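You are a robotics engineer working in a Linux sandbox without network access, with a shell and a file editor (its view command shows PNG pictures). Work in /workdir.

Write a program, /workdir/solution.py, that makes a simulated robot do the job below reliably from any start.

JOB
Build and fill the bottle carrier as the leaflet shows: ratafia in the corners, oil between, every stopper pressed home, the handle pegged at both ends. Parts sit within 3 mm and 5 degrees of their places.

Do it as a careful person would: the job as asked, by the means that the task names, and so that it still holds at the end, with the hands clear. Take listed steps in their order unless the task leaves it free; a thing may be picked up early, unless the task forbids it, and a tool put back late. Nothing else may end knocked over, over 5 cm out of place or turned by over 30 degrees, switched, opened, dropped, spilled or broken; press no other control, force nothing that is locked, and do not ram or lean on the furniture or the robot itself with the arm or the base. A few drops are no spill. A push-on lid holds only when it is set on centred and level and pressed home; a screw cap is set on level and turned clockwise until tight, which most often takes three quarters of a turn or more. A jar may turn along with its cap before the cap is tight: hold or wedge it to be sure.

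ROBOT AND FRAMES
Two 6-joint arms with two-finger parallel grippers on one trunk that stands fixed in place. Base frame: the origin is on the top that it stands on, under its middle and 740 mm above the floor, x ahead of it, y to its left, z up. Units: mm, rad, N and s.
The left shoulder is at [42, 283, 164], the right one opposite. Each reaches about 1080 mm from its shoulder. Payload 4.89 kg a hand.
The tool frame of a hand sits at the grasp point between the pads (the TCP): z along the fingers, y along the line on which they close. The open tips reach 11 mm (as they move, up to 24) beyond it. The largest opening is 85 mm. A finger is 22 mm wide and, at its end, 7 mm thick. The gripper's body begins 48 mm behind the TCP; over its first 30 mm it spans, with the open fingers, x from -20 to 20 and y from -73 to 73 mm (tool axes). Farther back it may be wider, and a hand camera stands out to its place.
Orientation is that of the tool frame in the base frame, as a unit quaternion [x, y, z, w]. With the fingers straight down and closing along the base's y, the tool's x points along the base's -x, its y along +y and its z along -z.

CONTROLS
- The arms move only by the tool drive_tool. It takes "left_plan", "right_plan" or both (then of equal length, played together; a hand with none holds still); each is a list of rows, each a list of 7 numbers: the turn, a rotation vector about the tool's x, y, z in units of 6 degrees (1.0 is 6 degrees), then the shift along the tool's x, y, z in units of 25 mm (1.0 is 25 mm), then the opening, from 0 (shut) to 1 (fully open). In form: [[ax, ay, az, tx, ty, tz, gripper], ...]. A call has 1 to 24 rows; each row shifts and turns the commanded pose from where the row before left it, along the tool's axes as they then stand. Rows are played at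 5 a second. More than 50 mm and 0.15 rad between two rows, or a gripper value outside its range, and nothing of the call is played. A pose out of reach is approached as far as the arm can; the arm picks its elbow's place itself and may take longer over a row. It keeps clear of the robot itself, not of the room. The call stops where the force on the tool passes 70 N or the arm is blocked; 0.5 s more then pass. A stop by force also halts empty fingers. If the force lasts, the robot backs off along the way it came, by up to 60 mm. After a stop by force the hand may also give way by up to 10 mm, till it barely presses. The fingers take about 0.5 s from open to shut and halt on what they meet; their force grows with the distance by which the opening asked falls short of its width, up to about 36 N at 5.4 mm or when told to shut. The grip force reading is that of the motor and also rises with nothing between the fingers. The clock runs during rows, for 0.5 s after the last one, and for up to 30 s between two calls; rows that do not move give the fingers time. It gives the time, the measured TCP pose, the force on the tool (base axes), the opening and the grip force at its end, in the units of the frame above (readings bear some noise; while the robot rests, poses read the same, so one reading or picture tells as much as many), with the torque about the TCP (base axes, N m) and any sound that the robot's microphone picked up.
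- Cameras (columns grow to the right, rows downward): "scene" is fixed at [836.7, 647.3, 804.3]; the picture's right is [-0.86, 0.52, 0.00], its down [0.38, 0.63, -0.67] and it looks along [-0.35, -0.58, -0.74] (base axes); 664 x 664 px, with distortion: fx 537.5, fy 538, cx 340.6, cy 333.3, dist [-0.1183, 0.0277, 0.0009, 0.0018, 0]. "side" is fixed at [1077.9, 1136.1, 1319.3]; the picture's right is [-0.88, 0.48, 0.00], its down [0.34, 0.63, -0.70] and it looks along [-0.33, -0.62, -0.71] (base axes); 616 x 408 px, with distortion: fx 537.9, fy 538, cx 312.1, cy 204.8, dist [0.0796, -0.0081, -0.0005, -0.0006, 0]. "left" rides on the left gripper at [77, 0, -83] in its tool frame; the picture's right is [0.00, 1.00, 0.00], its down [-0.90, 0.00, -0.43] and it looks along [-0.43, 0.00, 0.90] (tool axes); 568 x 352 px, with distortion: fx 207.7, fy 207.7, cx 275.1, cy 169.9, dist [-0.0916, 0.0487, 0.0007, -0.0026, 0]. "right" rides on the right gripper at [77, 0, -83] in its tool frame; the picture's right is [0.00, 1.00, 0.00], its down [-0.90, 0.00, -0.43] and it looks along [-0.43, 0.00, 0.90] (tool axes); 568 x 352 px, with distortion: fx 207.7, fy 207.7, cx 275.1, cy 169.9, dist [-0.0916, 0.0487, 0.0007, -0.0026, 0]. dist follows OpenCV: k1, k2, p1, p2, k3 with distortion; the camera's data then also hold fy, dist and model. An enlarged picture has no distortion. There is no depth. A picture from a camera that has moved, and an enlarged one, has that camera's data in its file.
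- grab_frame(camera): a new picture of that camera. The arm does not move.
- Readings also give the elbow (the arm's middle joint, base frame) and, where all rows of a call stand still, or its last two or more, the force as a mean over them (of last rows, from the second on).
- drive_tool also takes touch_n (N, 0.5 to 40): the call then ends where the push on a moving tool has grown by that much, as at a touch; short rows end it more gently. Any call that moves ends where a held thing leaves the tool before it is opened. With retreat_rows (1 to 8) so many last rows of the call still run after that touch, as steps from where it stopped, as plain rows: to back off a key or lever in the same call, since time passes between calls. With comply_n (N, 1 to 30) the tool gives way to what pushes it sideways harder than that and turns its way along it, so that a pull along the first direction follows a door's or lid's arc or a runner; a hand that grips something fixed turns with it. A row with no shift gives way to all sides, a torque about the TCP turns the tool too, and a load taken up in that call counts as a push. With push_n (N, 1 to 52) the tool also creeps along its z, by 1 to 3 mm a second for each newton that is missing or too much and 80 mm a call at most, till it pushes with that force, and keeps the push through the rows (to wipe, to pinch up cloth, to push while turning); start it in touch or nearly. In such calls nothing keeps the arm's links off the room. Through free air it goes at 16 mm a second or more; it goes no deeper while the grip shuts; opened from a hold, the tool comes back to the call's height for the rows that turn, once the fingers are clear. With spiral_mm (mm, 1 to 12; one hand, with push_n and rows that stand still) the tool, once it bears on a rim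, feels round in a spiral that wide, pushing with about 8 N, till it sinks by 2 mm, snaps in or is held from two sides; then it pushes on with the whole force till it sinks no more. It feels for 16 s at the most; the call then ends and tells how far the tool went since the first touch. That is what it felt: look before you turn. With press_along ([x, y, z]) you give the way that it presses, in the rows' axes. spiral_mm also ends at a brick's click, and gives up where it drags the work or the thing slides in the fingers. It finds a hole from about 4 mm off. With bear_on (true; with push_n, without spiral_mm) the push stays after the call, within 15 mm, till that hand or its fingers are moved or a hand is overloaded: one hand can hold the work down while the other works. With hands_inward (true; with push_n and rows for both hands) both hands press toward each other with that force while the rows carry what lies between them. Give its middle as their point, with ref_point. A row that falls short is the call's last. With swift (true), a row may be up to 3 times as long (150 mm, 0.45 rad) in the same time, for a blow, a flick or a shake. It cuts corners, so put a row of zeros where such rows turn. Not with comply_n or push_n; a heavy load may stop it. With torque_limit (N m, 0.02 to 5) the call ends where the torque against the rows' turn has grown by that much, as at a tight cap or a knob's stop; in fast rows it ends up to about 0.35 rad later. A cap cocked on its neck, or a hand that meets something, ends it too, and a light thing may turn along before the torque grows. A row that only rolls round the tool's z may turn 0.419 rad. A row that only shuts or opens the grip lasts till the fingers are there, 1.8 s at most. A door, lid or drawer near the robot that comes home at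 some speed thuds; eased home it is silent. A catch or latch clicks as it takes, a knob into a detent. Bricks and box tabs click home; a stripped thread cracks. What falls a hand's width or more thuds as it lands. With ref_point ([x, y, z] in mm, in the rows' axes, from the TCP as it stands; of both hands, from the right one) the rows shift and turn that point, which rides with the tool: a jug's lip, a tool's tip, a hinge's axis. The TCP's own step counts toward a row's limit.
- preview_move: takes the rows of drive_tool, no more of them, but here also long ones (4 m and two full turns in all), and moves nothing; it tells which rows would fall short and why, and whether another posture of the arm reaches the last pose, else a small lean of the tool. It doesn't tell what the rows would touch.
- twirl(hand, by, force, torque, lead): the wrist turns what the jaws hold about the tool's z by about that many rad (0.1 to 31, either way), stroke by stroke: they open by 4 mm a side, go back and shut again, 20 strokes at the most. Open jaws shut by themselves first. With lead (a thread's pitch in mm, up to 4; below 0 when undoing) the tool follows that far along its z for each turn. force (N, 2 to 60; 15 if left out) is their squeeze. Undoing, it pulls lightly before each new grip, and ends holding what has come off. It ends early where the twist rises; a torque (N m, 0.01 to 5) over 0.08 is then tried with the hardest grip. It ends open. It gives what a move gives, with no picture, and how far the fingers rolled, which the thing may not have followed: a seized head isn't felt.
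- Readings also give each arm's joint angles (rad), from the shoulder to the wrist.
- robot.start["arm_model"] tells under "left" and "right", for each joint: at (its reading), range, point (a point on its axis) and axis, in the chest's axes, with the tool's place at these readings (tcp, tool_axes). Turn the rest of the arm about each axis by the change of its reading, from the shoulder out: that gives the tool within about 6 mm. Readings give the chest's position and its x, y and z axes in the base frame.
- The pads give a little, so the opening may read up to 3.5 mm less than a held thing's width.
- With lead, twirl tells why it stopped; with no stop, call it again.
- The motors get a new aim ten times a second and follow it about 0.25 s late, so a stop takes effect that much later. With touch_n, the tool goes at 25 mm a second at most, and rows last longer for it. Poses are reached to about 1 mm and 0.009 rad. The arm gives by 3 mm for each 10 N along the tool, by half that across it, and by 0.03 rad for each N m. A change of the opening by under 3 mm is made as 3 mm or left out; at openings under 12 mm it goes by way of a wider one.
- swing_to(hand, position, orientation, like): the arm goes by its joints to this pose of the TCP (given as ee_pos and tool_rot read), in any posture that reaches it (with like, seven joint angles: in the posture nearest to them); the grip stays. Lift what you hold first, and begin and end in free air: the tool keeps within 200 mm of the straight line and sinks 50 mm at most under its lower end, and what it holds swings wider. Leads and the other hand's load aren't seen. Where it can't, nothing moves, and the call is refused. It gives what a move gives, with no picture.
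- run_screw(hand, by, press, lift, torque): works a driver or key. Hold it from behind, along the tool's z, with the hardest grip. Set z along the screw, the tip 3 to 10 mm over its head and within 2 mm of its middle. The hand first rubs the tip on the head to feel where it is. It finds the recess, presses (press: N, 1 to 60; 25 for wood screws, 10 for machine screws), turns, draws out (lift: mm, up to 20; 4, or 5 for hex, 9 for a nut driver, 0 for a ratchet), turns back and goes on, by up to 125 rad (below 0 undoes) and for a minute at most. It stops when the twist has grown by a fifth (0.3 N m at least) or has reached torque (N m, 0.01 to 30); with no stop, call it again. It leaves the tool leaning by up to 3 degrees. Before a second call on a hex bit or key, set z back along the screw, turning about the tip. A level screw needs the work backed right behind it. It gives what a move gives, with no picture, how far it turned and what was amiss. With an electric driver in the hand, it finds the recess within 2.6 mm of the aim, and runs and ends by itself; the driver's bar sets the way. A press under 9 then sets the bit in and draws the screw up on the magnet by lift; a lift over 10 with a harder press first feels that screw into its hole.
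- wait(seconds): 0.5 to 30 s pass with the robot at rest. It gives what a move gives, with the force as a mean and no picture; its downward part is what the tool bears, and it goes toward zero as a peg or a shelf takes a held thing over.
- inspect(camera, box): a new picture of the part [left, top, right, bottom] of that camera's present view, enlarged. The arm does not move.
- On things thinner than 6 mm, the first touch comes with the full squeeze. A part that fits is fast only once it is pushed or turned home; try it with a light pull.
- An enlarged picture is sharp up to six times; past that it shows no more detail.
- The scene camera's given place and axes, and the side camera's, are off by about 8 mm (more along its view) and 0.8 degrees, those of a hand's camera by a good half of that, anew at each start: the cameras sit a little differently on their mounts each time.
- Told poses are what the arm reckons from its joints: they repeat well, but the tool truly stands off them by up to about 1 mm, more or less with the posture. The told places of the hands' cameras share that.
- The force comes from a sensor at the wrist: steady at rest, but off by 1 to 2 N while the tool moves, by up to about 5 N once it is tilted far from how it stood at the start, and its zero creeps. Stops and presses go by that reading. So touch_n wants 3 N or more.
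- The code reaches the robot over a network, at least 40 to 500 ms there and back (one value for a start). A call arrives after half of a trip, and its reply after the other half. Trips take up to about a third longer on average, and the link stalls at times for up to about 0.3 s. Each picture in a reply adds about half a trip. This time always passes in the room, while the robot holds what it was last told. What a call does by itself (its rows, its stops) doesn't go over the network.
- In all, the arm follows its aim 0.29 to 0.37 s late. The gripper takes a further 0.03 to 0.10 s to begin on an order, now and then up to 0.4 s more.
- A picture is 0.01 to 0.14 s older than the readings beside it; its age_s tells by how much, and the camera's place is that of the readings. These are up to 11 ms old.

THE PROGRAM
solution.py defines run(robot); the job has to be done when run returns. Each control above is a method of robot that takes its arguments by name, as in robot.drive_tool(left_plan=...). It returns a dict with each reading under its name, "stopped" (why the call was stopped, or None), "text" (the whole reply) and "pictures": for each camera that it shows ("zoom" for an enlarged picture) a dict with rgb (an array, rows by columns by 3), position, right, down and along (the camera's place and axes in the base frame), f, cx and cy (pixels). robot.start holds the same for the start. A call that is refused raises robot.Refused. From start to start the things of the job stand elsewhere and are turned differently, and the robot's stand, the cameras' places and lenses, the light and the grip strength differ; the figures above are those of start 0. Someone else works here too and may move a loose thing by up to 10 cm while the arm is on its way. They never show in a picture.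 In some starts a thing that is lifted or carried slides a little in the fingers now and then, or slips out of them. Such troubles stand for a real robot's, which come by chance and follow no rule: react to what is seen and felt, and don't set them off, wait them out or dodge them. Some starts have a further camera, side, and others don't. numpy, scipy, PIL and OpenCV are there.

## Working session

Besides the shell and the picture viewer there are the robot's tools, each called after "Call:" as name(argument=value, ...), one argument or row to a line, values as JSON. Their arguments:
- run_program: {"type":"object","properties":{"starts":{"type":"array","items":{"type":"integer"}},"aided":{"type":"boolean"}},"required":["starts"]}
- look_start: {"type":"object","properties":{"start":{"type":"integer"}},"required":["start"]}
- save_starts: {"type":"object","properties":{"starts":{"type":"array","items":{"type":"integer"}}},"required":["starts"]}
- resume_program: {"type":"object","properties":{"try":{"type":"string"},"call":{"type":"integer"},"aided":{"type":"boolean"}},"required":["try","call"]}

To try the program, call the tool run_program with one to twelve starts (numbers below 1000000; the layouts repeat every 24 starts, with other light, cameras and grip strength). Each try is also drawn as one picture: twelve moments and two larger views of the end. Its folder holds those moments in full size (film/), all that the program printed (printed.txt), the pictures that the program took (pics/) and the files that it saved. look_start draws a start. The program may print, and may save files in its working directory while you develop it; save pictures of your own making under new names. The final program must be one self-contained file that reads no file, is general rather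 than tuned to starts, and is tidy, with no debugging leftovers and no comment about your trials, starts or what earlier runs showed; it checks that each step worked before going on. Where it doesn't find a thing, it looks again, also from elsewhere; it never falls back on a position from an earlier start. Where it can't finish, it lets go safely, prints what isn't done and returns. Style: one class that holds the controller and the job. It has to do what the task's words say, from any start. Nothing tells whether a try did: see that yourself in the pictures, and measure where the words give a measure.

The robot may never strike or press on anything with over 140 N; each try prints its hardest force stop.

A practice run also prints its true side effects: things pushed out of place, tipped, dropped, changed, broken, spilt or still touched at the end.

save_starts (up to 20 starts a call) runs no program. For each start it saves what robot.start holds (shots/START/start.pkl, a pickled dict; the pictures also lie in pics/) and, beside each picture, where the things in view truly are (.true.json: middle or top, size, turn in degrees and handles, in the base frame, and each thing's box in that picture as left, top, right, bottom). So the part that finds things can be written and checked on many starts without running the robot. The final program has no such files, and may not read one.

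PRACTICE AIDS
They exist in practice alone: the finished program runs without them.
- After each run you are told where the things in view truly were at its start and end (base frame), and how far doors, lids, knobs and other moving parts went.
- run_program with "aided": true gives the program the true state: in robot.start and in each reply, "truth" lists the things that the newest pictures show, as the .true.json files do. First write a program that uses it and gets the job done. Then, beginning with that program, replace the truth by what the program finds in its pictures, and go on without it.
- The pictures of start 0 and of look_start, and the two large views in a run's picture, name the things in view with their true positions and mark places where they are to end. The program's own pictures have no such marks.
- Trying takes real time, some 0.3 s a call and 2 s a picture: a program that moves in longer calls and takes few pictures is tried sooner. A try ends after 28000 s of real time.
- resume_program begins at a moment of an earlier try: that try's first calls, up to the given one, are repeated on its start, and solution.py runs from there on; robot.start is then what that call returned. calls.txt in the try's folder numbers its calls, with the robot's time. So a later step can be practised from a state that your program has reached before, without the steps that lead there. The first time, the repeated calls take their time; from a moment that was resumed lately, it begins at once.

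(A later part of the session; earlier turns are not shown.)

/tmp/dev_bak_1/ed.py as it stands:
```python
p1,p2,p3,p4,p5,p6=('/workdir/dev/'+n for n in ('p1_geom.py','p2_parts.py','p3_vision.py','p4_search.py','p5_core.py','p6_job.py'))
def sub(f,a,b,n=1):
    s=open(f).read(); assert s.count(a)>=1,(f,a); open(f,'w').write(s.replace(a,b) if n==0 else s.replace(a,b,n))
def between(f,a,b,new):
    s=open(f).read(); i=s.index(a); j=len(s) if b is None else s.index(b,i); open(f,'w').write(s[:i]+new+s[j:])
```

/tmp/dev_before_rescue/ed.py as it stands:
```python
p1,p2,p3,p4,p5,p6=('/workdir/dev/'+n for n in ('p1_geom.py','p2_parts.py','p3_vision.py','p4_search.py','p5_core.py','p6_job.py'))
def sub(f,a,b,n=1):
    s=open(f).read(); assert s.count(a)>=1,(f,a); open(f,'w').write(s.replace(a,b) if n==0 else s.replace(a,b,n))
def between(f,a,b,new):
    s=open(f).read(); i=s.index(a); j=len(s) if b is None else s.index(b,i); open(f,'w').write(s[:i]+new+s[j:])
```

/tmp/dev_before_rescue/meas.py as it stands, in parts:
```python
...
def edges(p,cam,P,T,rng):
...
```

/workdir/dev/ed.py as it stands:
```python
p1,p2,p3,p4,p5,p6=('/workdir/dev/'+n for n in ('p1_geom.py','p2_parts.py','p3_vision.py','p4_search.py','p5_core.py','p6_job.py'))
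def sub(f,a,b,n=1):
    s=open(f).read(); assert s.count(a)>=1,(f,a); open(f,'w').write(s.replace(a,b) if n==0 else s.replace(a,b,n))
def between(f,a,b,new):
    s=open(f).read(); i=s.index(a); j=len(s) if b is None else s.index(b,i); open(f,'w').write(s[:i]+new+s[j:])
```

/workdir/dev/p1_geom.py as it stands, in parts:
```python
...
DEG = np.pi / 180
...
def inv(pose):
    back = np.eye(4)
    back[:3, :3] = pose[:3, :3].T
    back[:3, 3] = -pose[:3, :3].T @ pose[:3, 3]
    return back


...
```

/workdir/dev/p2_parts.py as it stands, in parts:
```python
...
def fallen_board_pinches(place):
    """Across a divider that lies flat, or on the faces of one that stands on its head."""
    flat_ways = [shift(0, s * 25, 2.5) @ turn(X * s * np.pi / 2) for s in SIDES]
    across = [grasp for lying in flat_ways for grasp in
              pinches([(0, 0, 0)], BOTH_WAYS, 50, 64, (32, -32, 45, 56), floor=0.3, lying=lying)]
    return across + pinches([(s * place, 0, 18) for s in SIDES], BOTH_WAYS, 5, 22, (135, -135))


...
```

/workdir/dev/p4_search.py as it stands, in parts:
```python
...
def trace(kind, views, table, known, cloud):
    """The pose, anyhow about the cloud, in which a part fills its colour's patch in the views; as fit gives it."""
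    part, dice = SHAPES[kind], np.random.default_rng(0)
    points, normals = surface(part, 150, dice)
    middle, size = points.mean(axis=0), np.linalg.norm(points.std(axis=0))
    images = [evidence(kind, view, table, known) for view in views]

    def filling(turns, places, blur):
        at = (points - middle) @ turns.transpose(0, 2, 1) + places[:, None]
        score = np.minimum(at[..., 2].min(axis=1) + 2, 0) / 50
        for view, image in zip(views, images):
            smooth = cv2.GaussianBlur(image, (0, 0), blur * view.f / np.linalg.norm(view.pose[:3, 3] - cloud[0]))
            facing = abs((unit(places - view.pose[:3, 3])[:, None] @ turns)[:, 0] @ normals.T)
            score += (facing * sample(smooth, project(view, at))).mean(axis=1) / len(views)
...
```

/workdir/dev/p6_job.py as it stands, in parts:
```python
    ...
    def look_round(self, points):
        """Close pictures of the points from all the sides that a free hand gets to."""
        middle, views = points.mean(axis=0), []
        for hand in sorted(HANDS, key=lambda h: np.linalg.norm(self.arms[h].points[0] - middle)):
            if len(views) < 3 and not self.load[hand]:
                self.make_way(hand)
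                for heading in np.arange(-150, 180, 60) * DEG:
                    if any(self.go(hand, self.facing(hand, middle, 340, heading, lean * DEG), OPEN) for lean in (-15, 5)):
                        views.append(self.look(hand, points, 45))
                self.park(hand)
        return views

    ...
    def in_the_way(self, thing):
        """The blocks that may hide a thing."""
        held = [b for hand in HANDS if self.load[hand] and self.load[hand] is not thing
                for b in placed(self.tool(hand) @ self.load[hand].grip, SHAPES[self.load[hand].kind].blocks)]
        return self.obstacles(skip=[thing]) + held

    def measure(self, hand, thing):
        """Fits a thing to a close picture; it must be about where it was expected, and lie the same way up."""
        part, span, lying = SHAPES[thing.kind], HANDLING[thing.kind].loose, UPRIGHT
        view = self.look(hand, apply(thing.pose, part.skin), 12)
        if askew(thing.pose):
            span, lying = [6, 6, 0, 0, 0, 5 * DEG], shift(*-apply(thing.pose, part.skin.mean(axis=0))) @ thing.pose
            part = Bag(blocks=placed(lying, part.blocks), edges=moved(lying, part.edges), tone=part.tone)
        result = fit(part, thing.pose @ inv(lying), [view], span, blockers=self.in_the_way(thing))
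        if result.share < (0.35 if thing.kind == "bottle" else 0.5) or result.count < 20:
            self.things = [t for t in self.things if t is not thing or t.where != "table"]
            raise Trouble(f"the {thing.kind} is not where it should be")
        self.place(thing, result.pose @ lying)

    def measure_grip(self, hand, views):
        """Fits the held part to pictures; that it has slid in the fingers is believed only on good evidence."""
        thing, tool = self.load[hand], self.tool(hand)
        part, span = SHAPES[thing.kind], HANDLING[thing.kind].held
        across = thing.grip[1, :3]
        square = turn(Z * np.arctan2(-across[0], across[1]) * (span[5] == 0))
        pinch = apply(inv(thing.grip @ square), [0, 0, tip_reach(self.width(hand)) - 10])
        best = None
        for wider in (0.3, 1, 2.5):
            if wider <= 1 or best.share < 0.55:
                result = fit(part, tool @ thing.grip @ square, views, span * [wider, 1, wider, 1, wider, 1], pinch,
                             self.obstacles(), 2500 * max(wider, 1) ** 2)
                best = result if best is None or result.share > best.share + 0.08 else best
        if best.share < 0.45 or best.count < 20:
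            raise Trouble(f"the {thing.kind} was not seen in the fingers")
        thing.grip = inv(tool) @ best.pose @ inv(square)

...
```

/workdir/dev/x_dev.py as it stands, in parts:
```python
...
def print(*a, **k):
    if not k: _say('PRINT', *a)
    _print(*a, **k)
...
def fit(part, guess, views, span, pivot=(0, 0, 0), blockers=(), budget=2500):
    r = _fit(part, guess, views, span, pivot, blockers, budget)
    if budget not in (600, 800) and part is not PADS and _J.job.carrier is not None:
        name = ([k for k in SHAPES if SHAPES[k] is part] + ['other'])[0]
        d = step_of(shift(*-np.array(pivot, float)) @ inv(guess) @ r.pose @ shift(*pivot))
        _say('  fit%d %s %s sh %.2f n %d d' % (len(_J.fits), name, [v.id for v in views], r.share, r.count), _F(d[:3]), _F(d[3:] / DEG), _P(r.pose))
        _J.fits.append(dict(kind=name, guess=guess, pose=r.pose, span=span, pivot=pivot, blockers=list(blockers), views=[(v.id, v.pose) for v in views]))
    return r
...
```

View /tmp/m2.png

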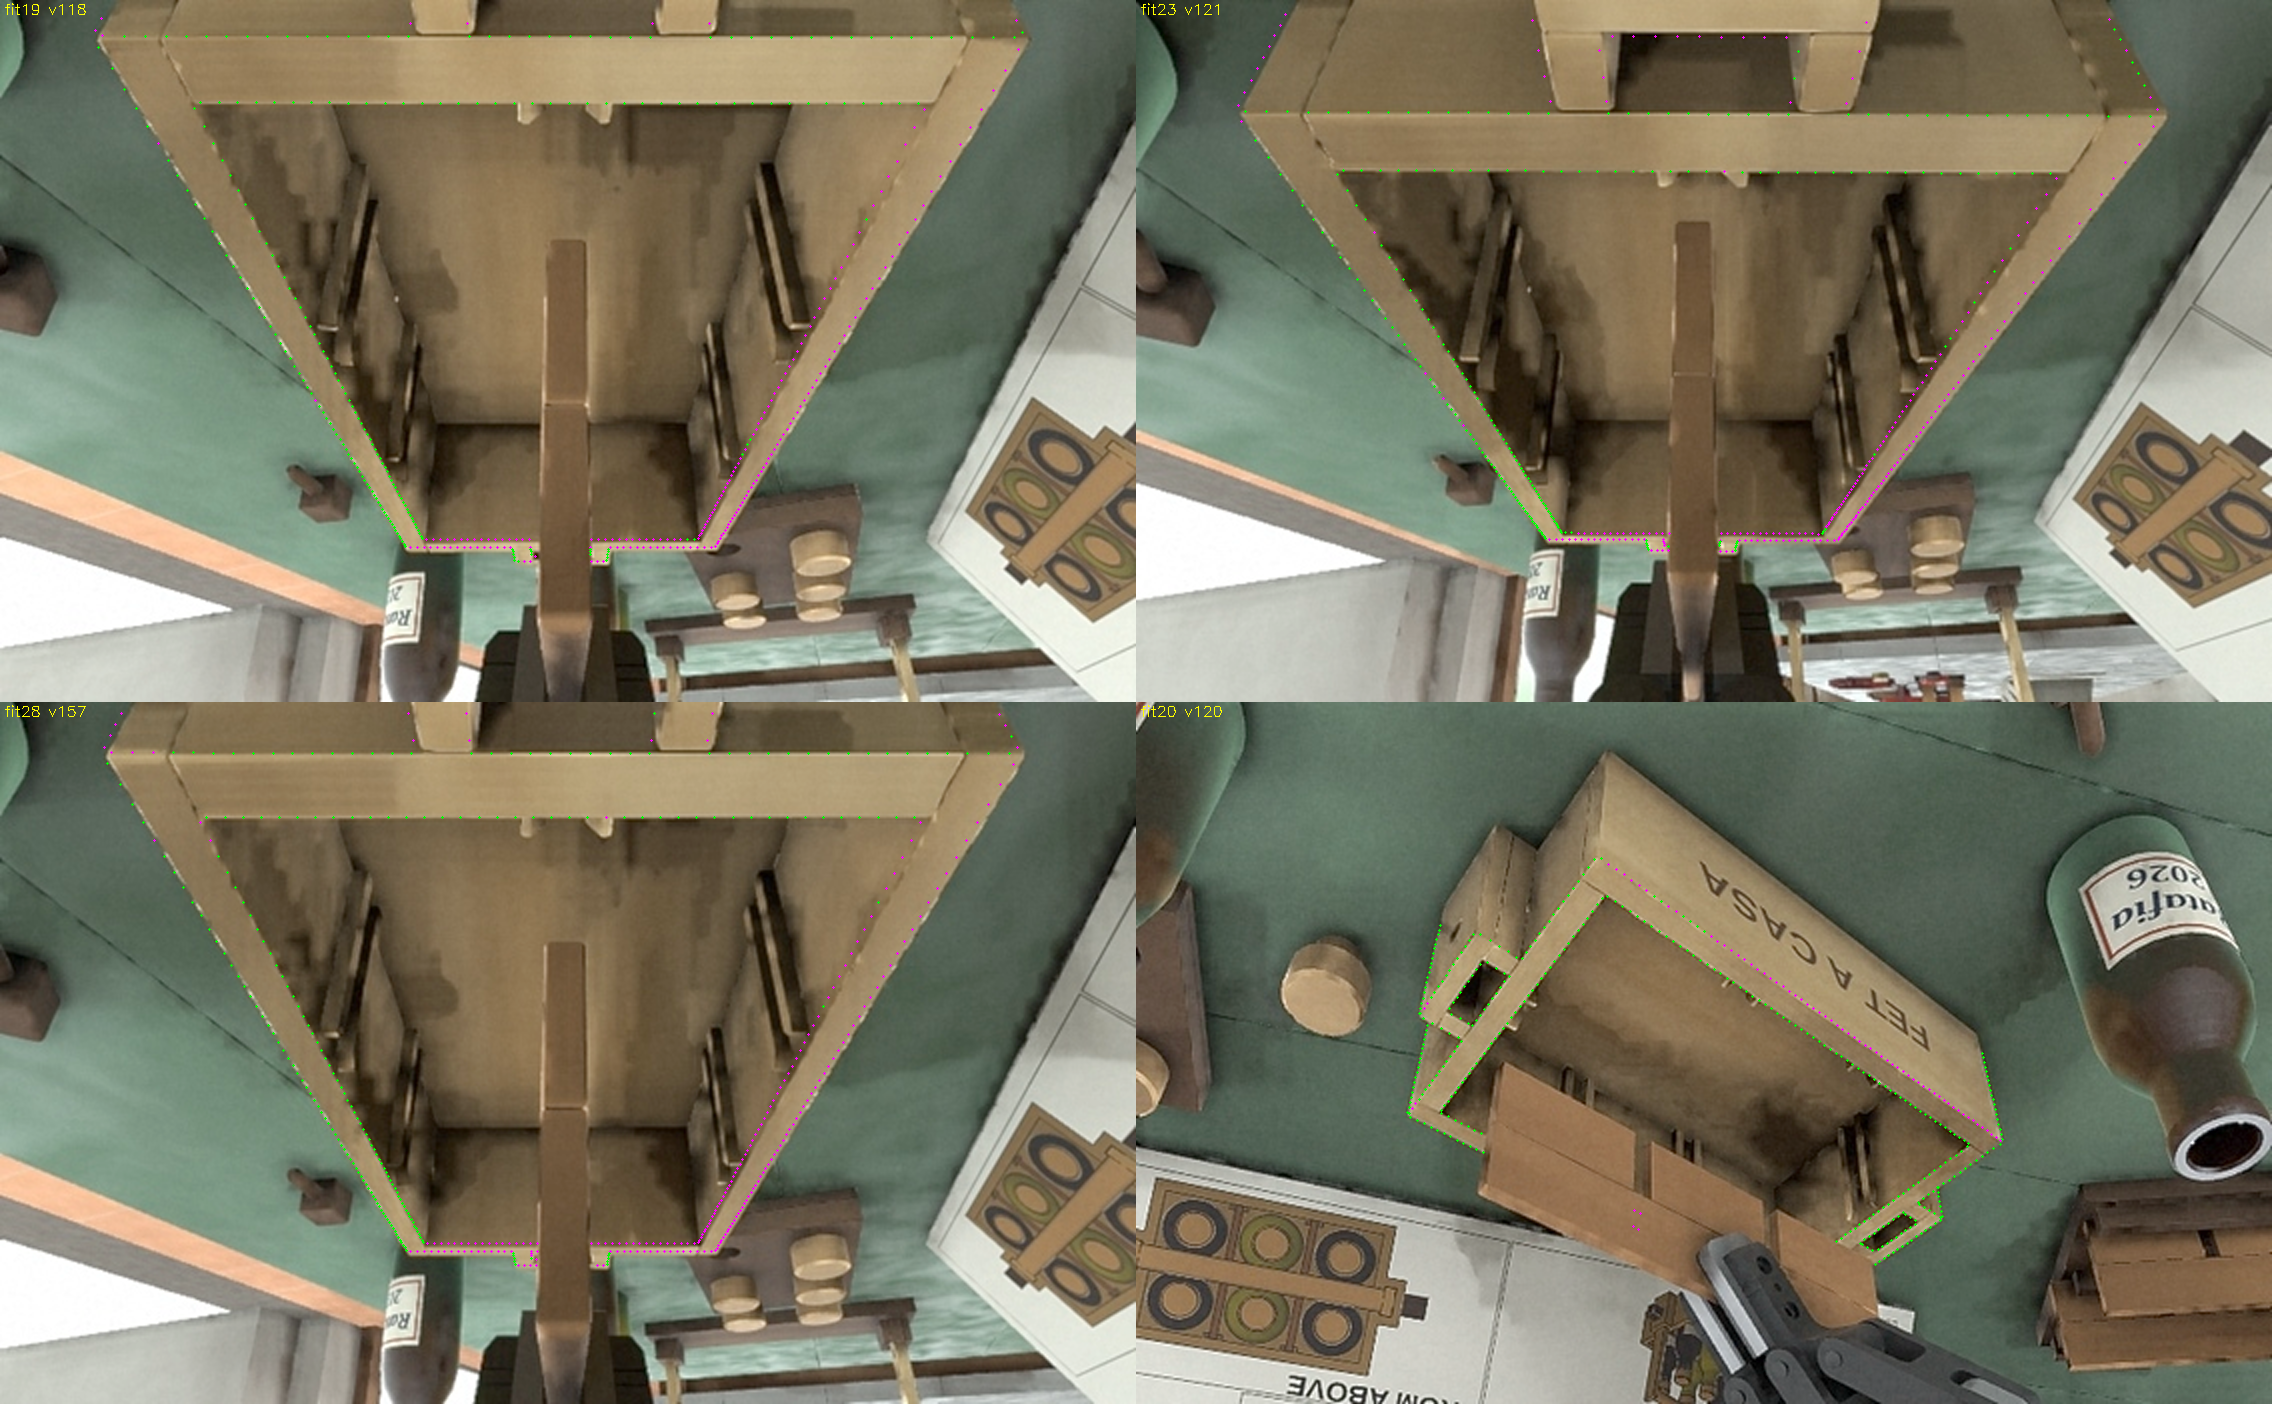

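View /tmp/m.png

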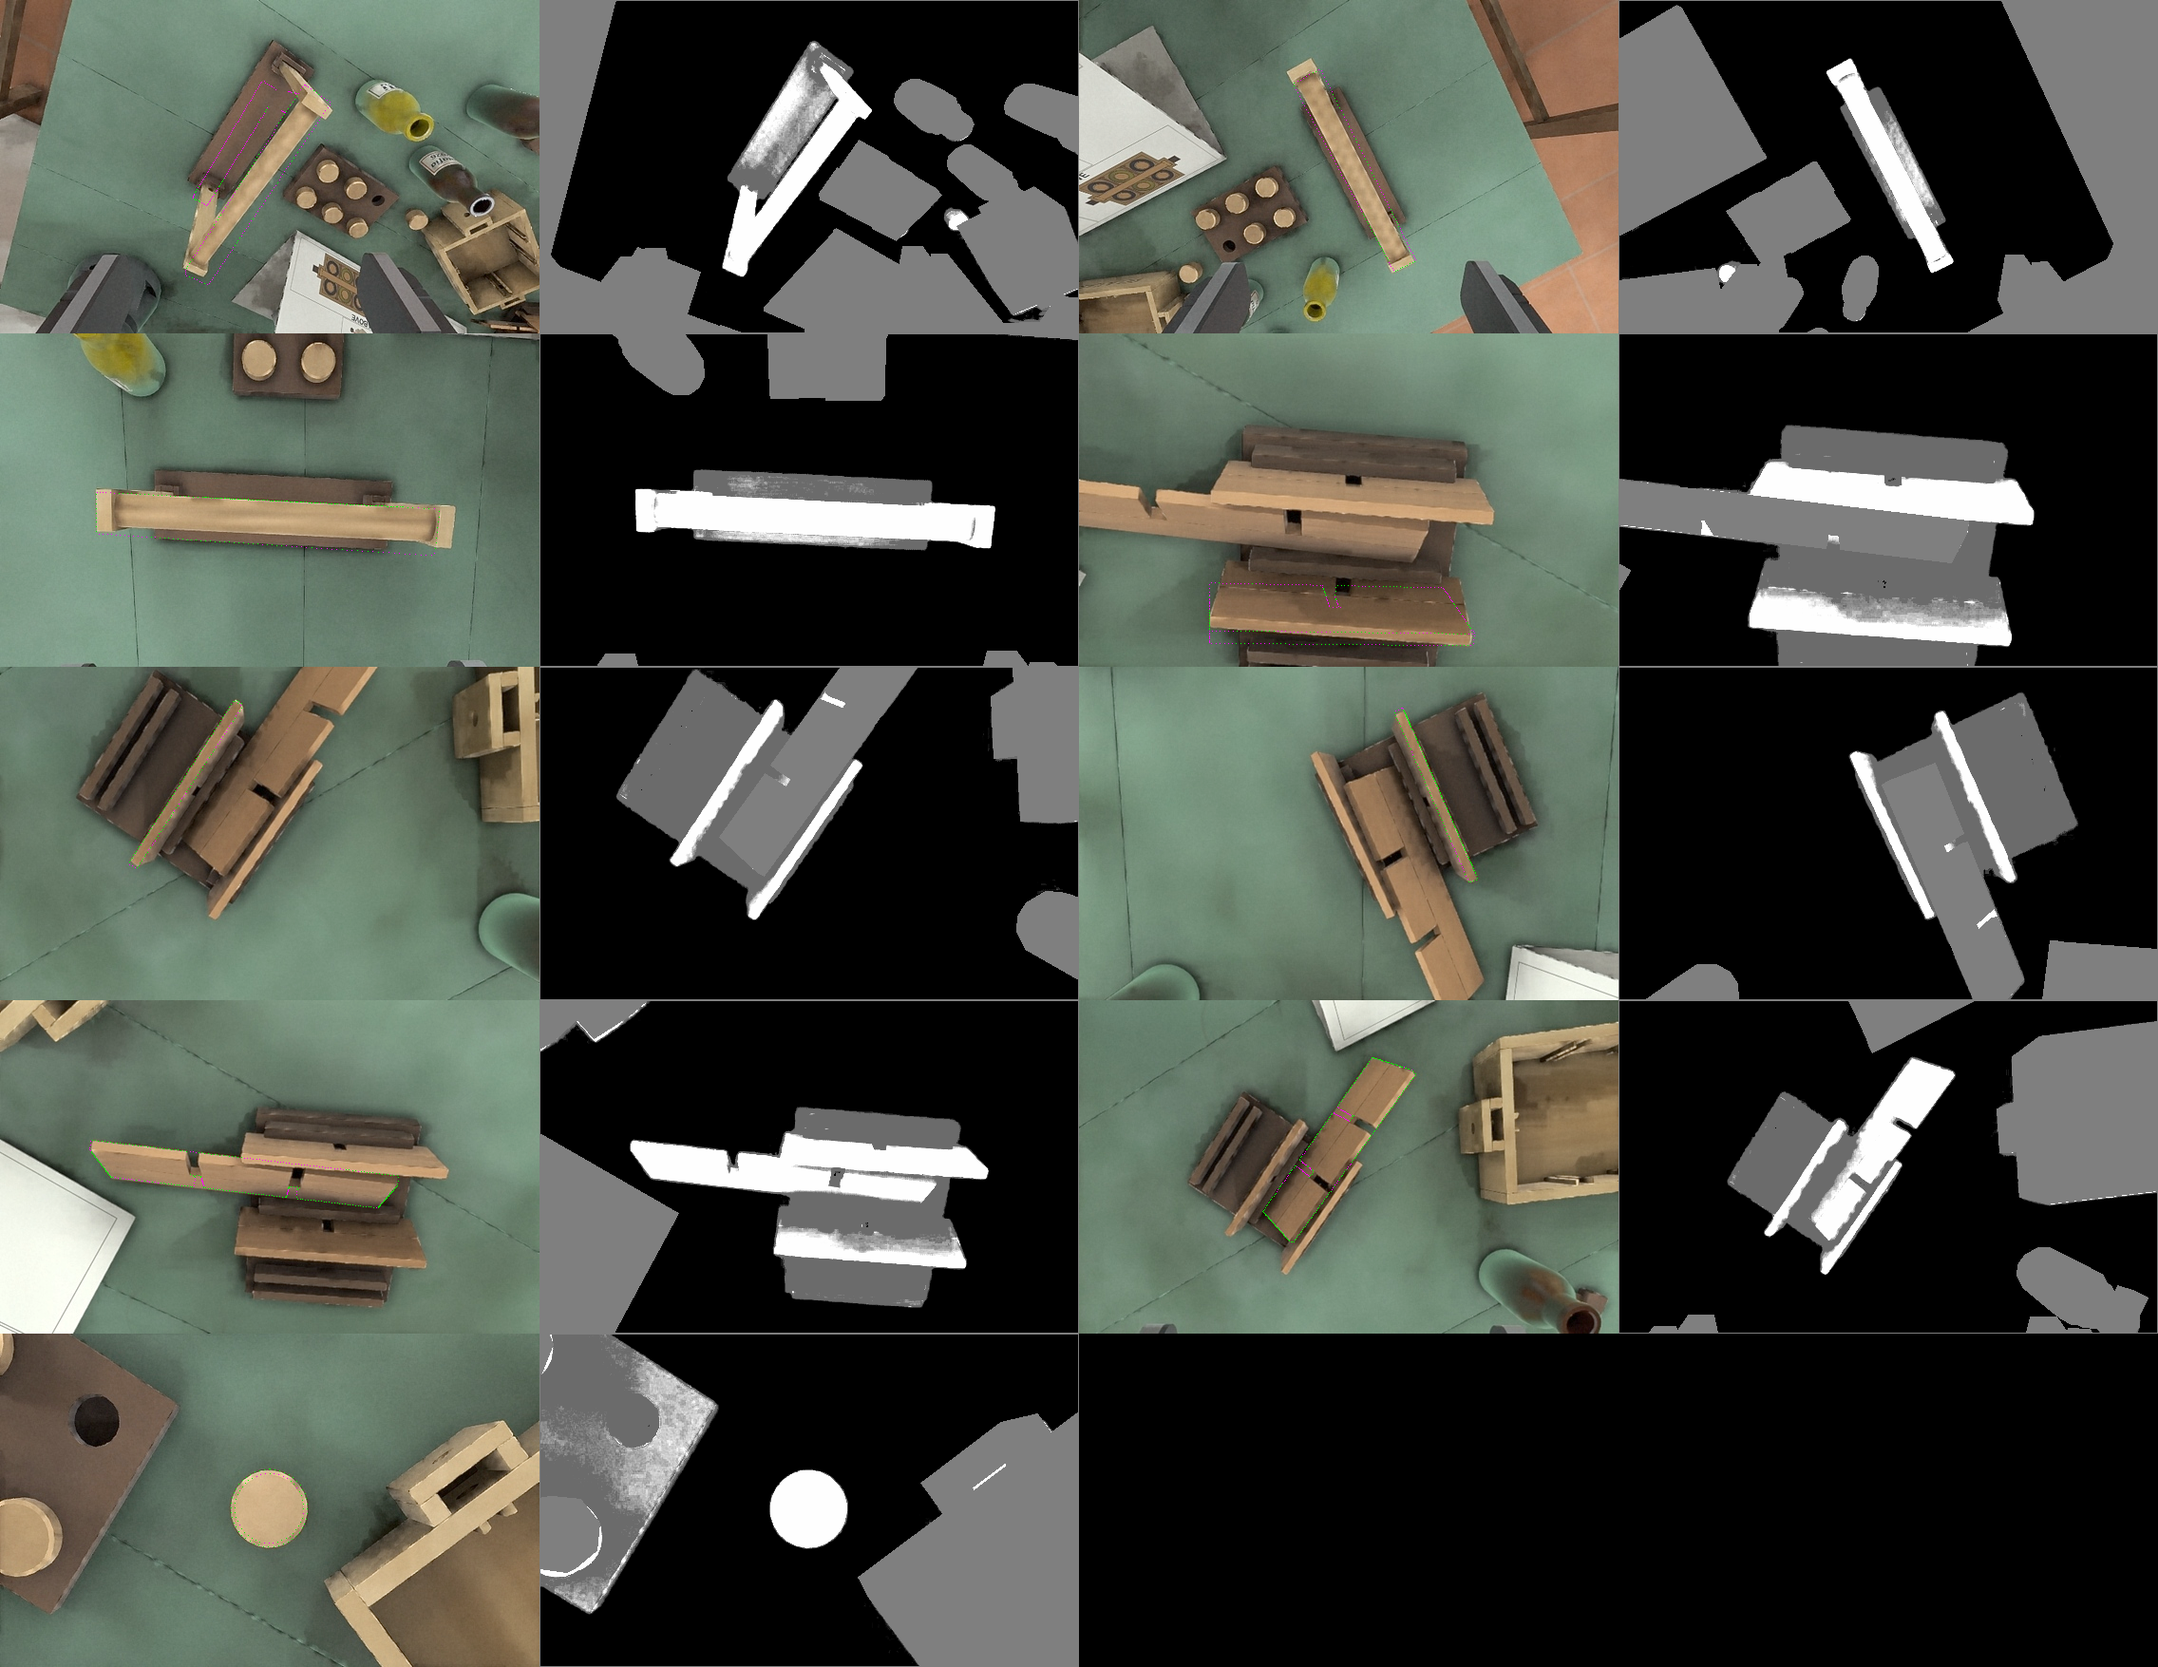

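```bash
cd /workdir && python3 - <<'E'
exec(open('/workdir/dev/ed.py').read())
sub(p2,'(32, -32, 45, 56), floor=0.3','(32, -32, -45, -56), floor=0.3')
sub(p6,'for lean in (-15, 5)):','for lean in (24, 12, 0)):')
sub(p4,'''    middle, size = points.mean(axis=0), np.linalg.norm(points.std(axis=0))
''','''    middle, size = (part.edges[:, :3].min(axis=0) + part.edges[:, :3].max(axis=0)) / 2, np.linalg.norm(points.std(axis=0))
''')
between(p6,'''        result = fit(part, thing.pose @ inv(lying)''','    def measure_grip','''        for play in (0 * np.ones(6), np.array([0, 0, 1.2, 0.3 * DEG, 0.3 * DEG, 0])):
            start = thing.pose @ inv(lying)
            result = fit(part, start, [view], span + play, blockers=self.in_the_way(thing))
            if result.share > (0.35 if thing.kind == "bottle" else 0.6) and result.count >= 20:
                break
''')
E
sed -n '/    def measure(self/,/def measure_grip/p' dev/p6_job.py; python3 - <<'E'
import glob,re,collections
S=collections.defaultdict(list)
for f in sorted(glob.glob('/workdir/runs/03[679]_*/log.txt')):
    L=open(f).read().split('\n')
    for i,l in enumerate(L):
        m=re.search(r'fit(\d+) (carrier|bottle|cork|peg|handle|long divider|short divider) \[\d+\] sh (\S+) n (\d+) d \[\S+ \S+ -?0.0\] \[\S+ -?0.0 ',l)
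        if m: S[m[2]].append((float(m[3]),int(m[4]),f[14:-8],m[1]))
for k,v in S.items(): print(k,len(v),sorted(v)[:9])
E
```

```text
    def measure(self, hand, thing):
        """Fits a thing to a close picture; it must be about where it was expected, and lie the same way up."""
        part, span, lying = SHAPES[thing.kind], HANDLING[thing.kind].loose, UPRIGHT
        view = self.look(hand, apply(thing.pose, part.skin), 12)
        if askew(thing.pose):
            span, lying = [6, 6, 0, 0, 0, 5 * DEG], shift(*-apply(thing.pose, part.skin.mean(axis=0))) @ thing.pose
            part = Bag(blocks=placed(lying, part.blocks), edges=moved(lying, part.edges), tone=part.tone)
        for play in (0 * np.ones(6), np.array([0, 0, 1.2, 0.3 * DEG, 0.3 * DEG, 0])):
            start = thing.pose @ inv(lying)
            result = fit(part, start, [view], span + play, blockers=self.in_the_way(thing))
            if result.share > (0.35 if thing.kind == "bottle" else 0.6) and result.count >= 20:
                break
    def measure_grip(self, hand, views):
long divider 21 [(0.74, 258, '037_start37', '0'), (0.78, 265, '039_start46', '0'), (0.79, 216, '039_start45', '0'), (0.87, 286, '037_start35', '0'), (0.88, 237, '036_start28', '0'), (0.89, 305, '036_start87', '2'), (0.92, 269, '039_start47', '0'), (0.93, 263, '036_start72', '2'), (0.93, 272, '036_start29', '0')]
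carrier 501 [(0.57, 278, '037_start42', '19'), (0.58, 224, '036_start73', '59'), (0.6, 292, '037_start42', '23'), (0.63, 205, '036_start73', '100'), (0.64, 222, '037_start42', '65'), (0.69, 251, '036_start28', '55'), (0.7, 247, '037_start42', '67'), (0.7, 269, '036_start27', '94'), (0.7, 385, '036_start73', '23')]
short divider 42 [(0.71, 108, '036_start28', '18'), (0.72, 143, '039_start46', '18'), (0.75, 148, '039_start45', '9'), (0.76, 152, '037_start37', '9'), (0.79, 157, '039_start45', '18'), (0.83, 155, '036_start27', '18'), (0.85, 158, '037_start35', '18'), (0.85, 193, '036_start87', '20'), (0.87, 194, '036_start87', '11')]
bottle 126 [(0.5, 72, '039_start120', '35'), (0.59, 103, '039_start120', '78'), (0.6, 86, '039_start43', '59'), (0.63, 84, '036_start87', '53'), (0.66, 135, '036_start87', '47'), (0.67, 137, '039_start43', '53'), (0.68, 138, '036_start29', '53'), (0.68, 138, '036_start87', '41'), (0.69, 99, '039_start43', '35')]
cork 117 [(0.82, 107, '037_start35', '76'), (0.86, 113, '039_start47', '71'), (0.87, 114, '036_start28', '75'), (0.87, 114, '037_start42', '77'), (0.87, 114, '039_start43', '79'), (0.89, 116, '037_start38', '67'), (0.89, 116, '039_start46', '71'), (0.89, 117, '036_start29', '84'), (0.89, 117, '036_start73', '81')]
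handle 20 [(0.89, 273, '039_start120', '111'), (0.91, 262, '039_start120', '112'), (0.94, 170, '037_start42', '93'), (0.94, 201, '039_start135', '89'), (0.95, 181, '039_start45', '88'), (0.96, 205, '036_start27', '87'), (0.96, 207, '039_start120', '113'), (0.97, 164, '039_start44', '90'), (0.97, 205, '039_start46', '87')]
peg 82 [(0.72, 101, '036_start29', '107'), (0.81, 105, '037_start40', '104'), (0.82, 104, '036_start29', '109'), (0.82, 107, '037_start41', '99'), (0.83, 108, '039_start120', '130'), (0.84, 108, '036_start27', '98'), (0.84, 108, '037_start41', '106'), (0.85, 110, '036_start28', '97'), (0.85, 110, '036_start73', '110')]
```

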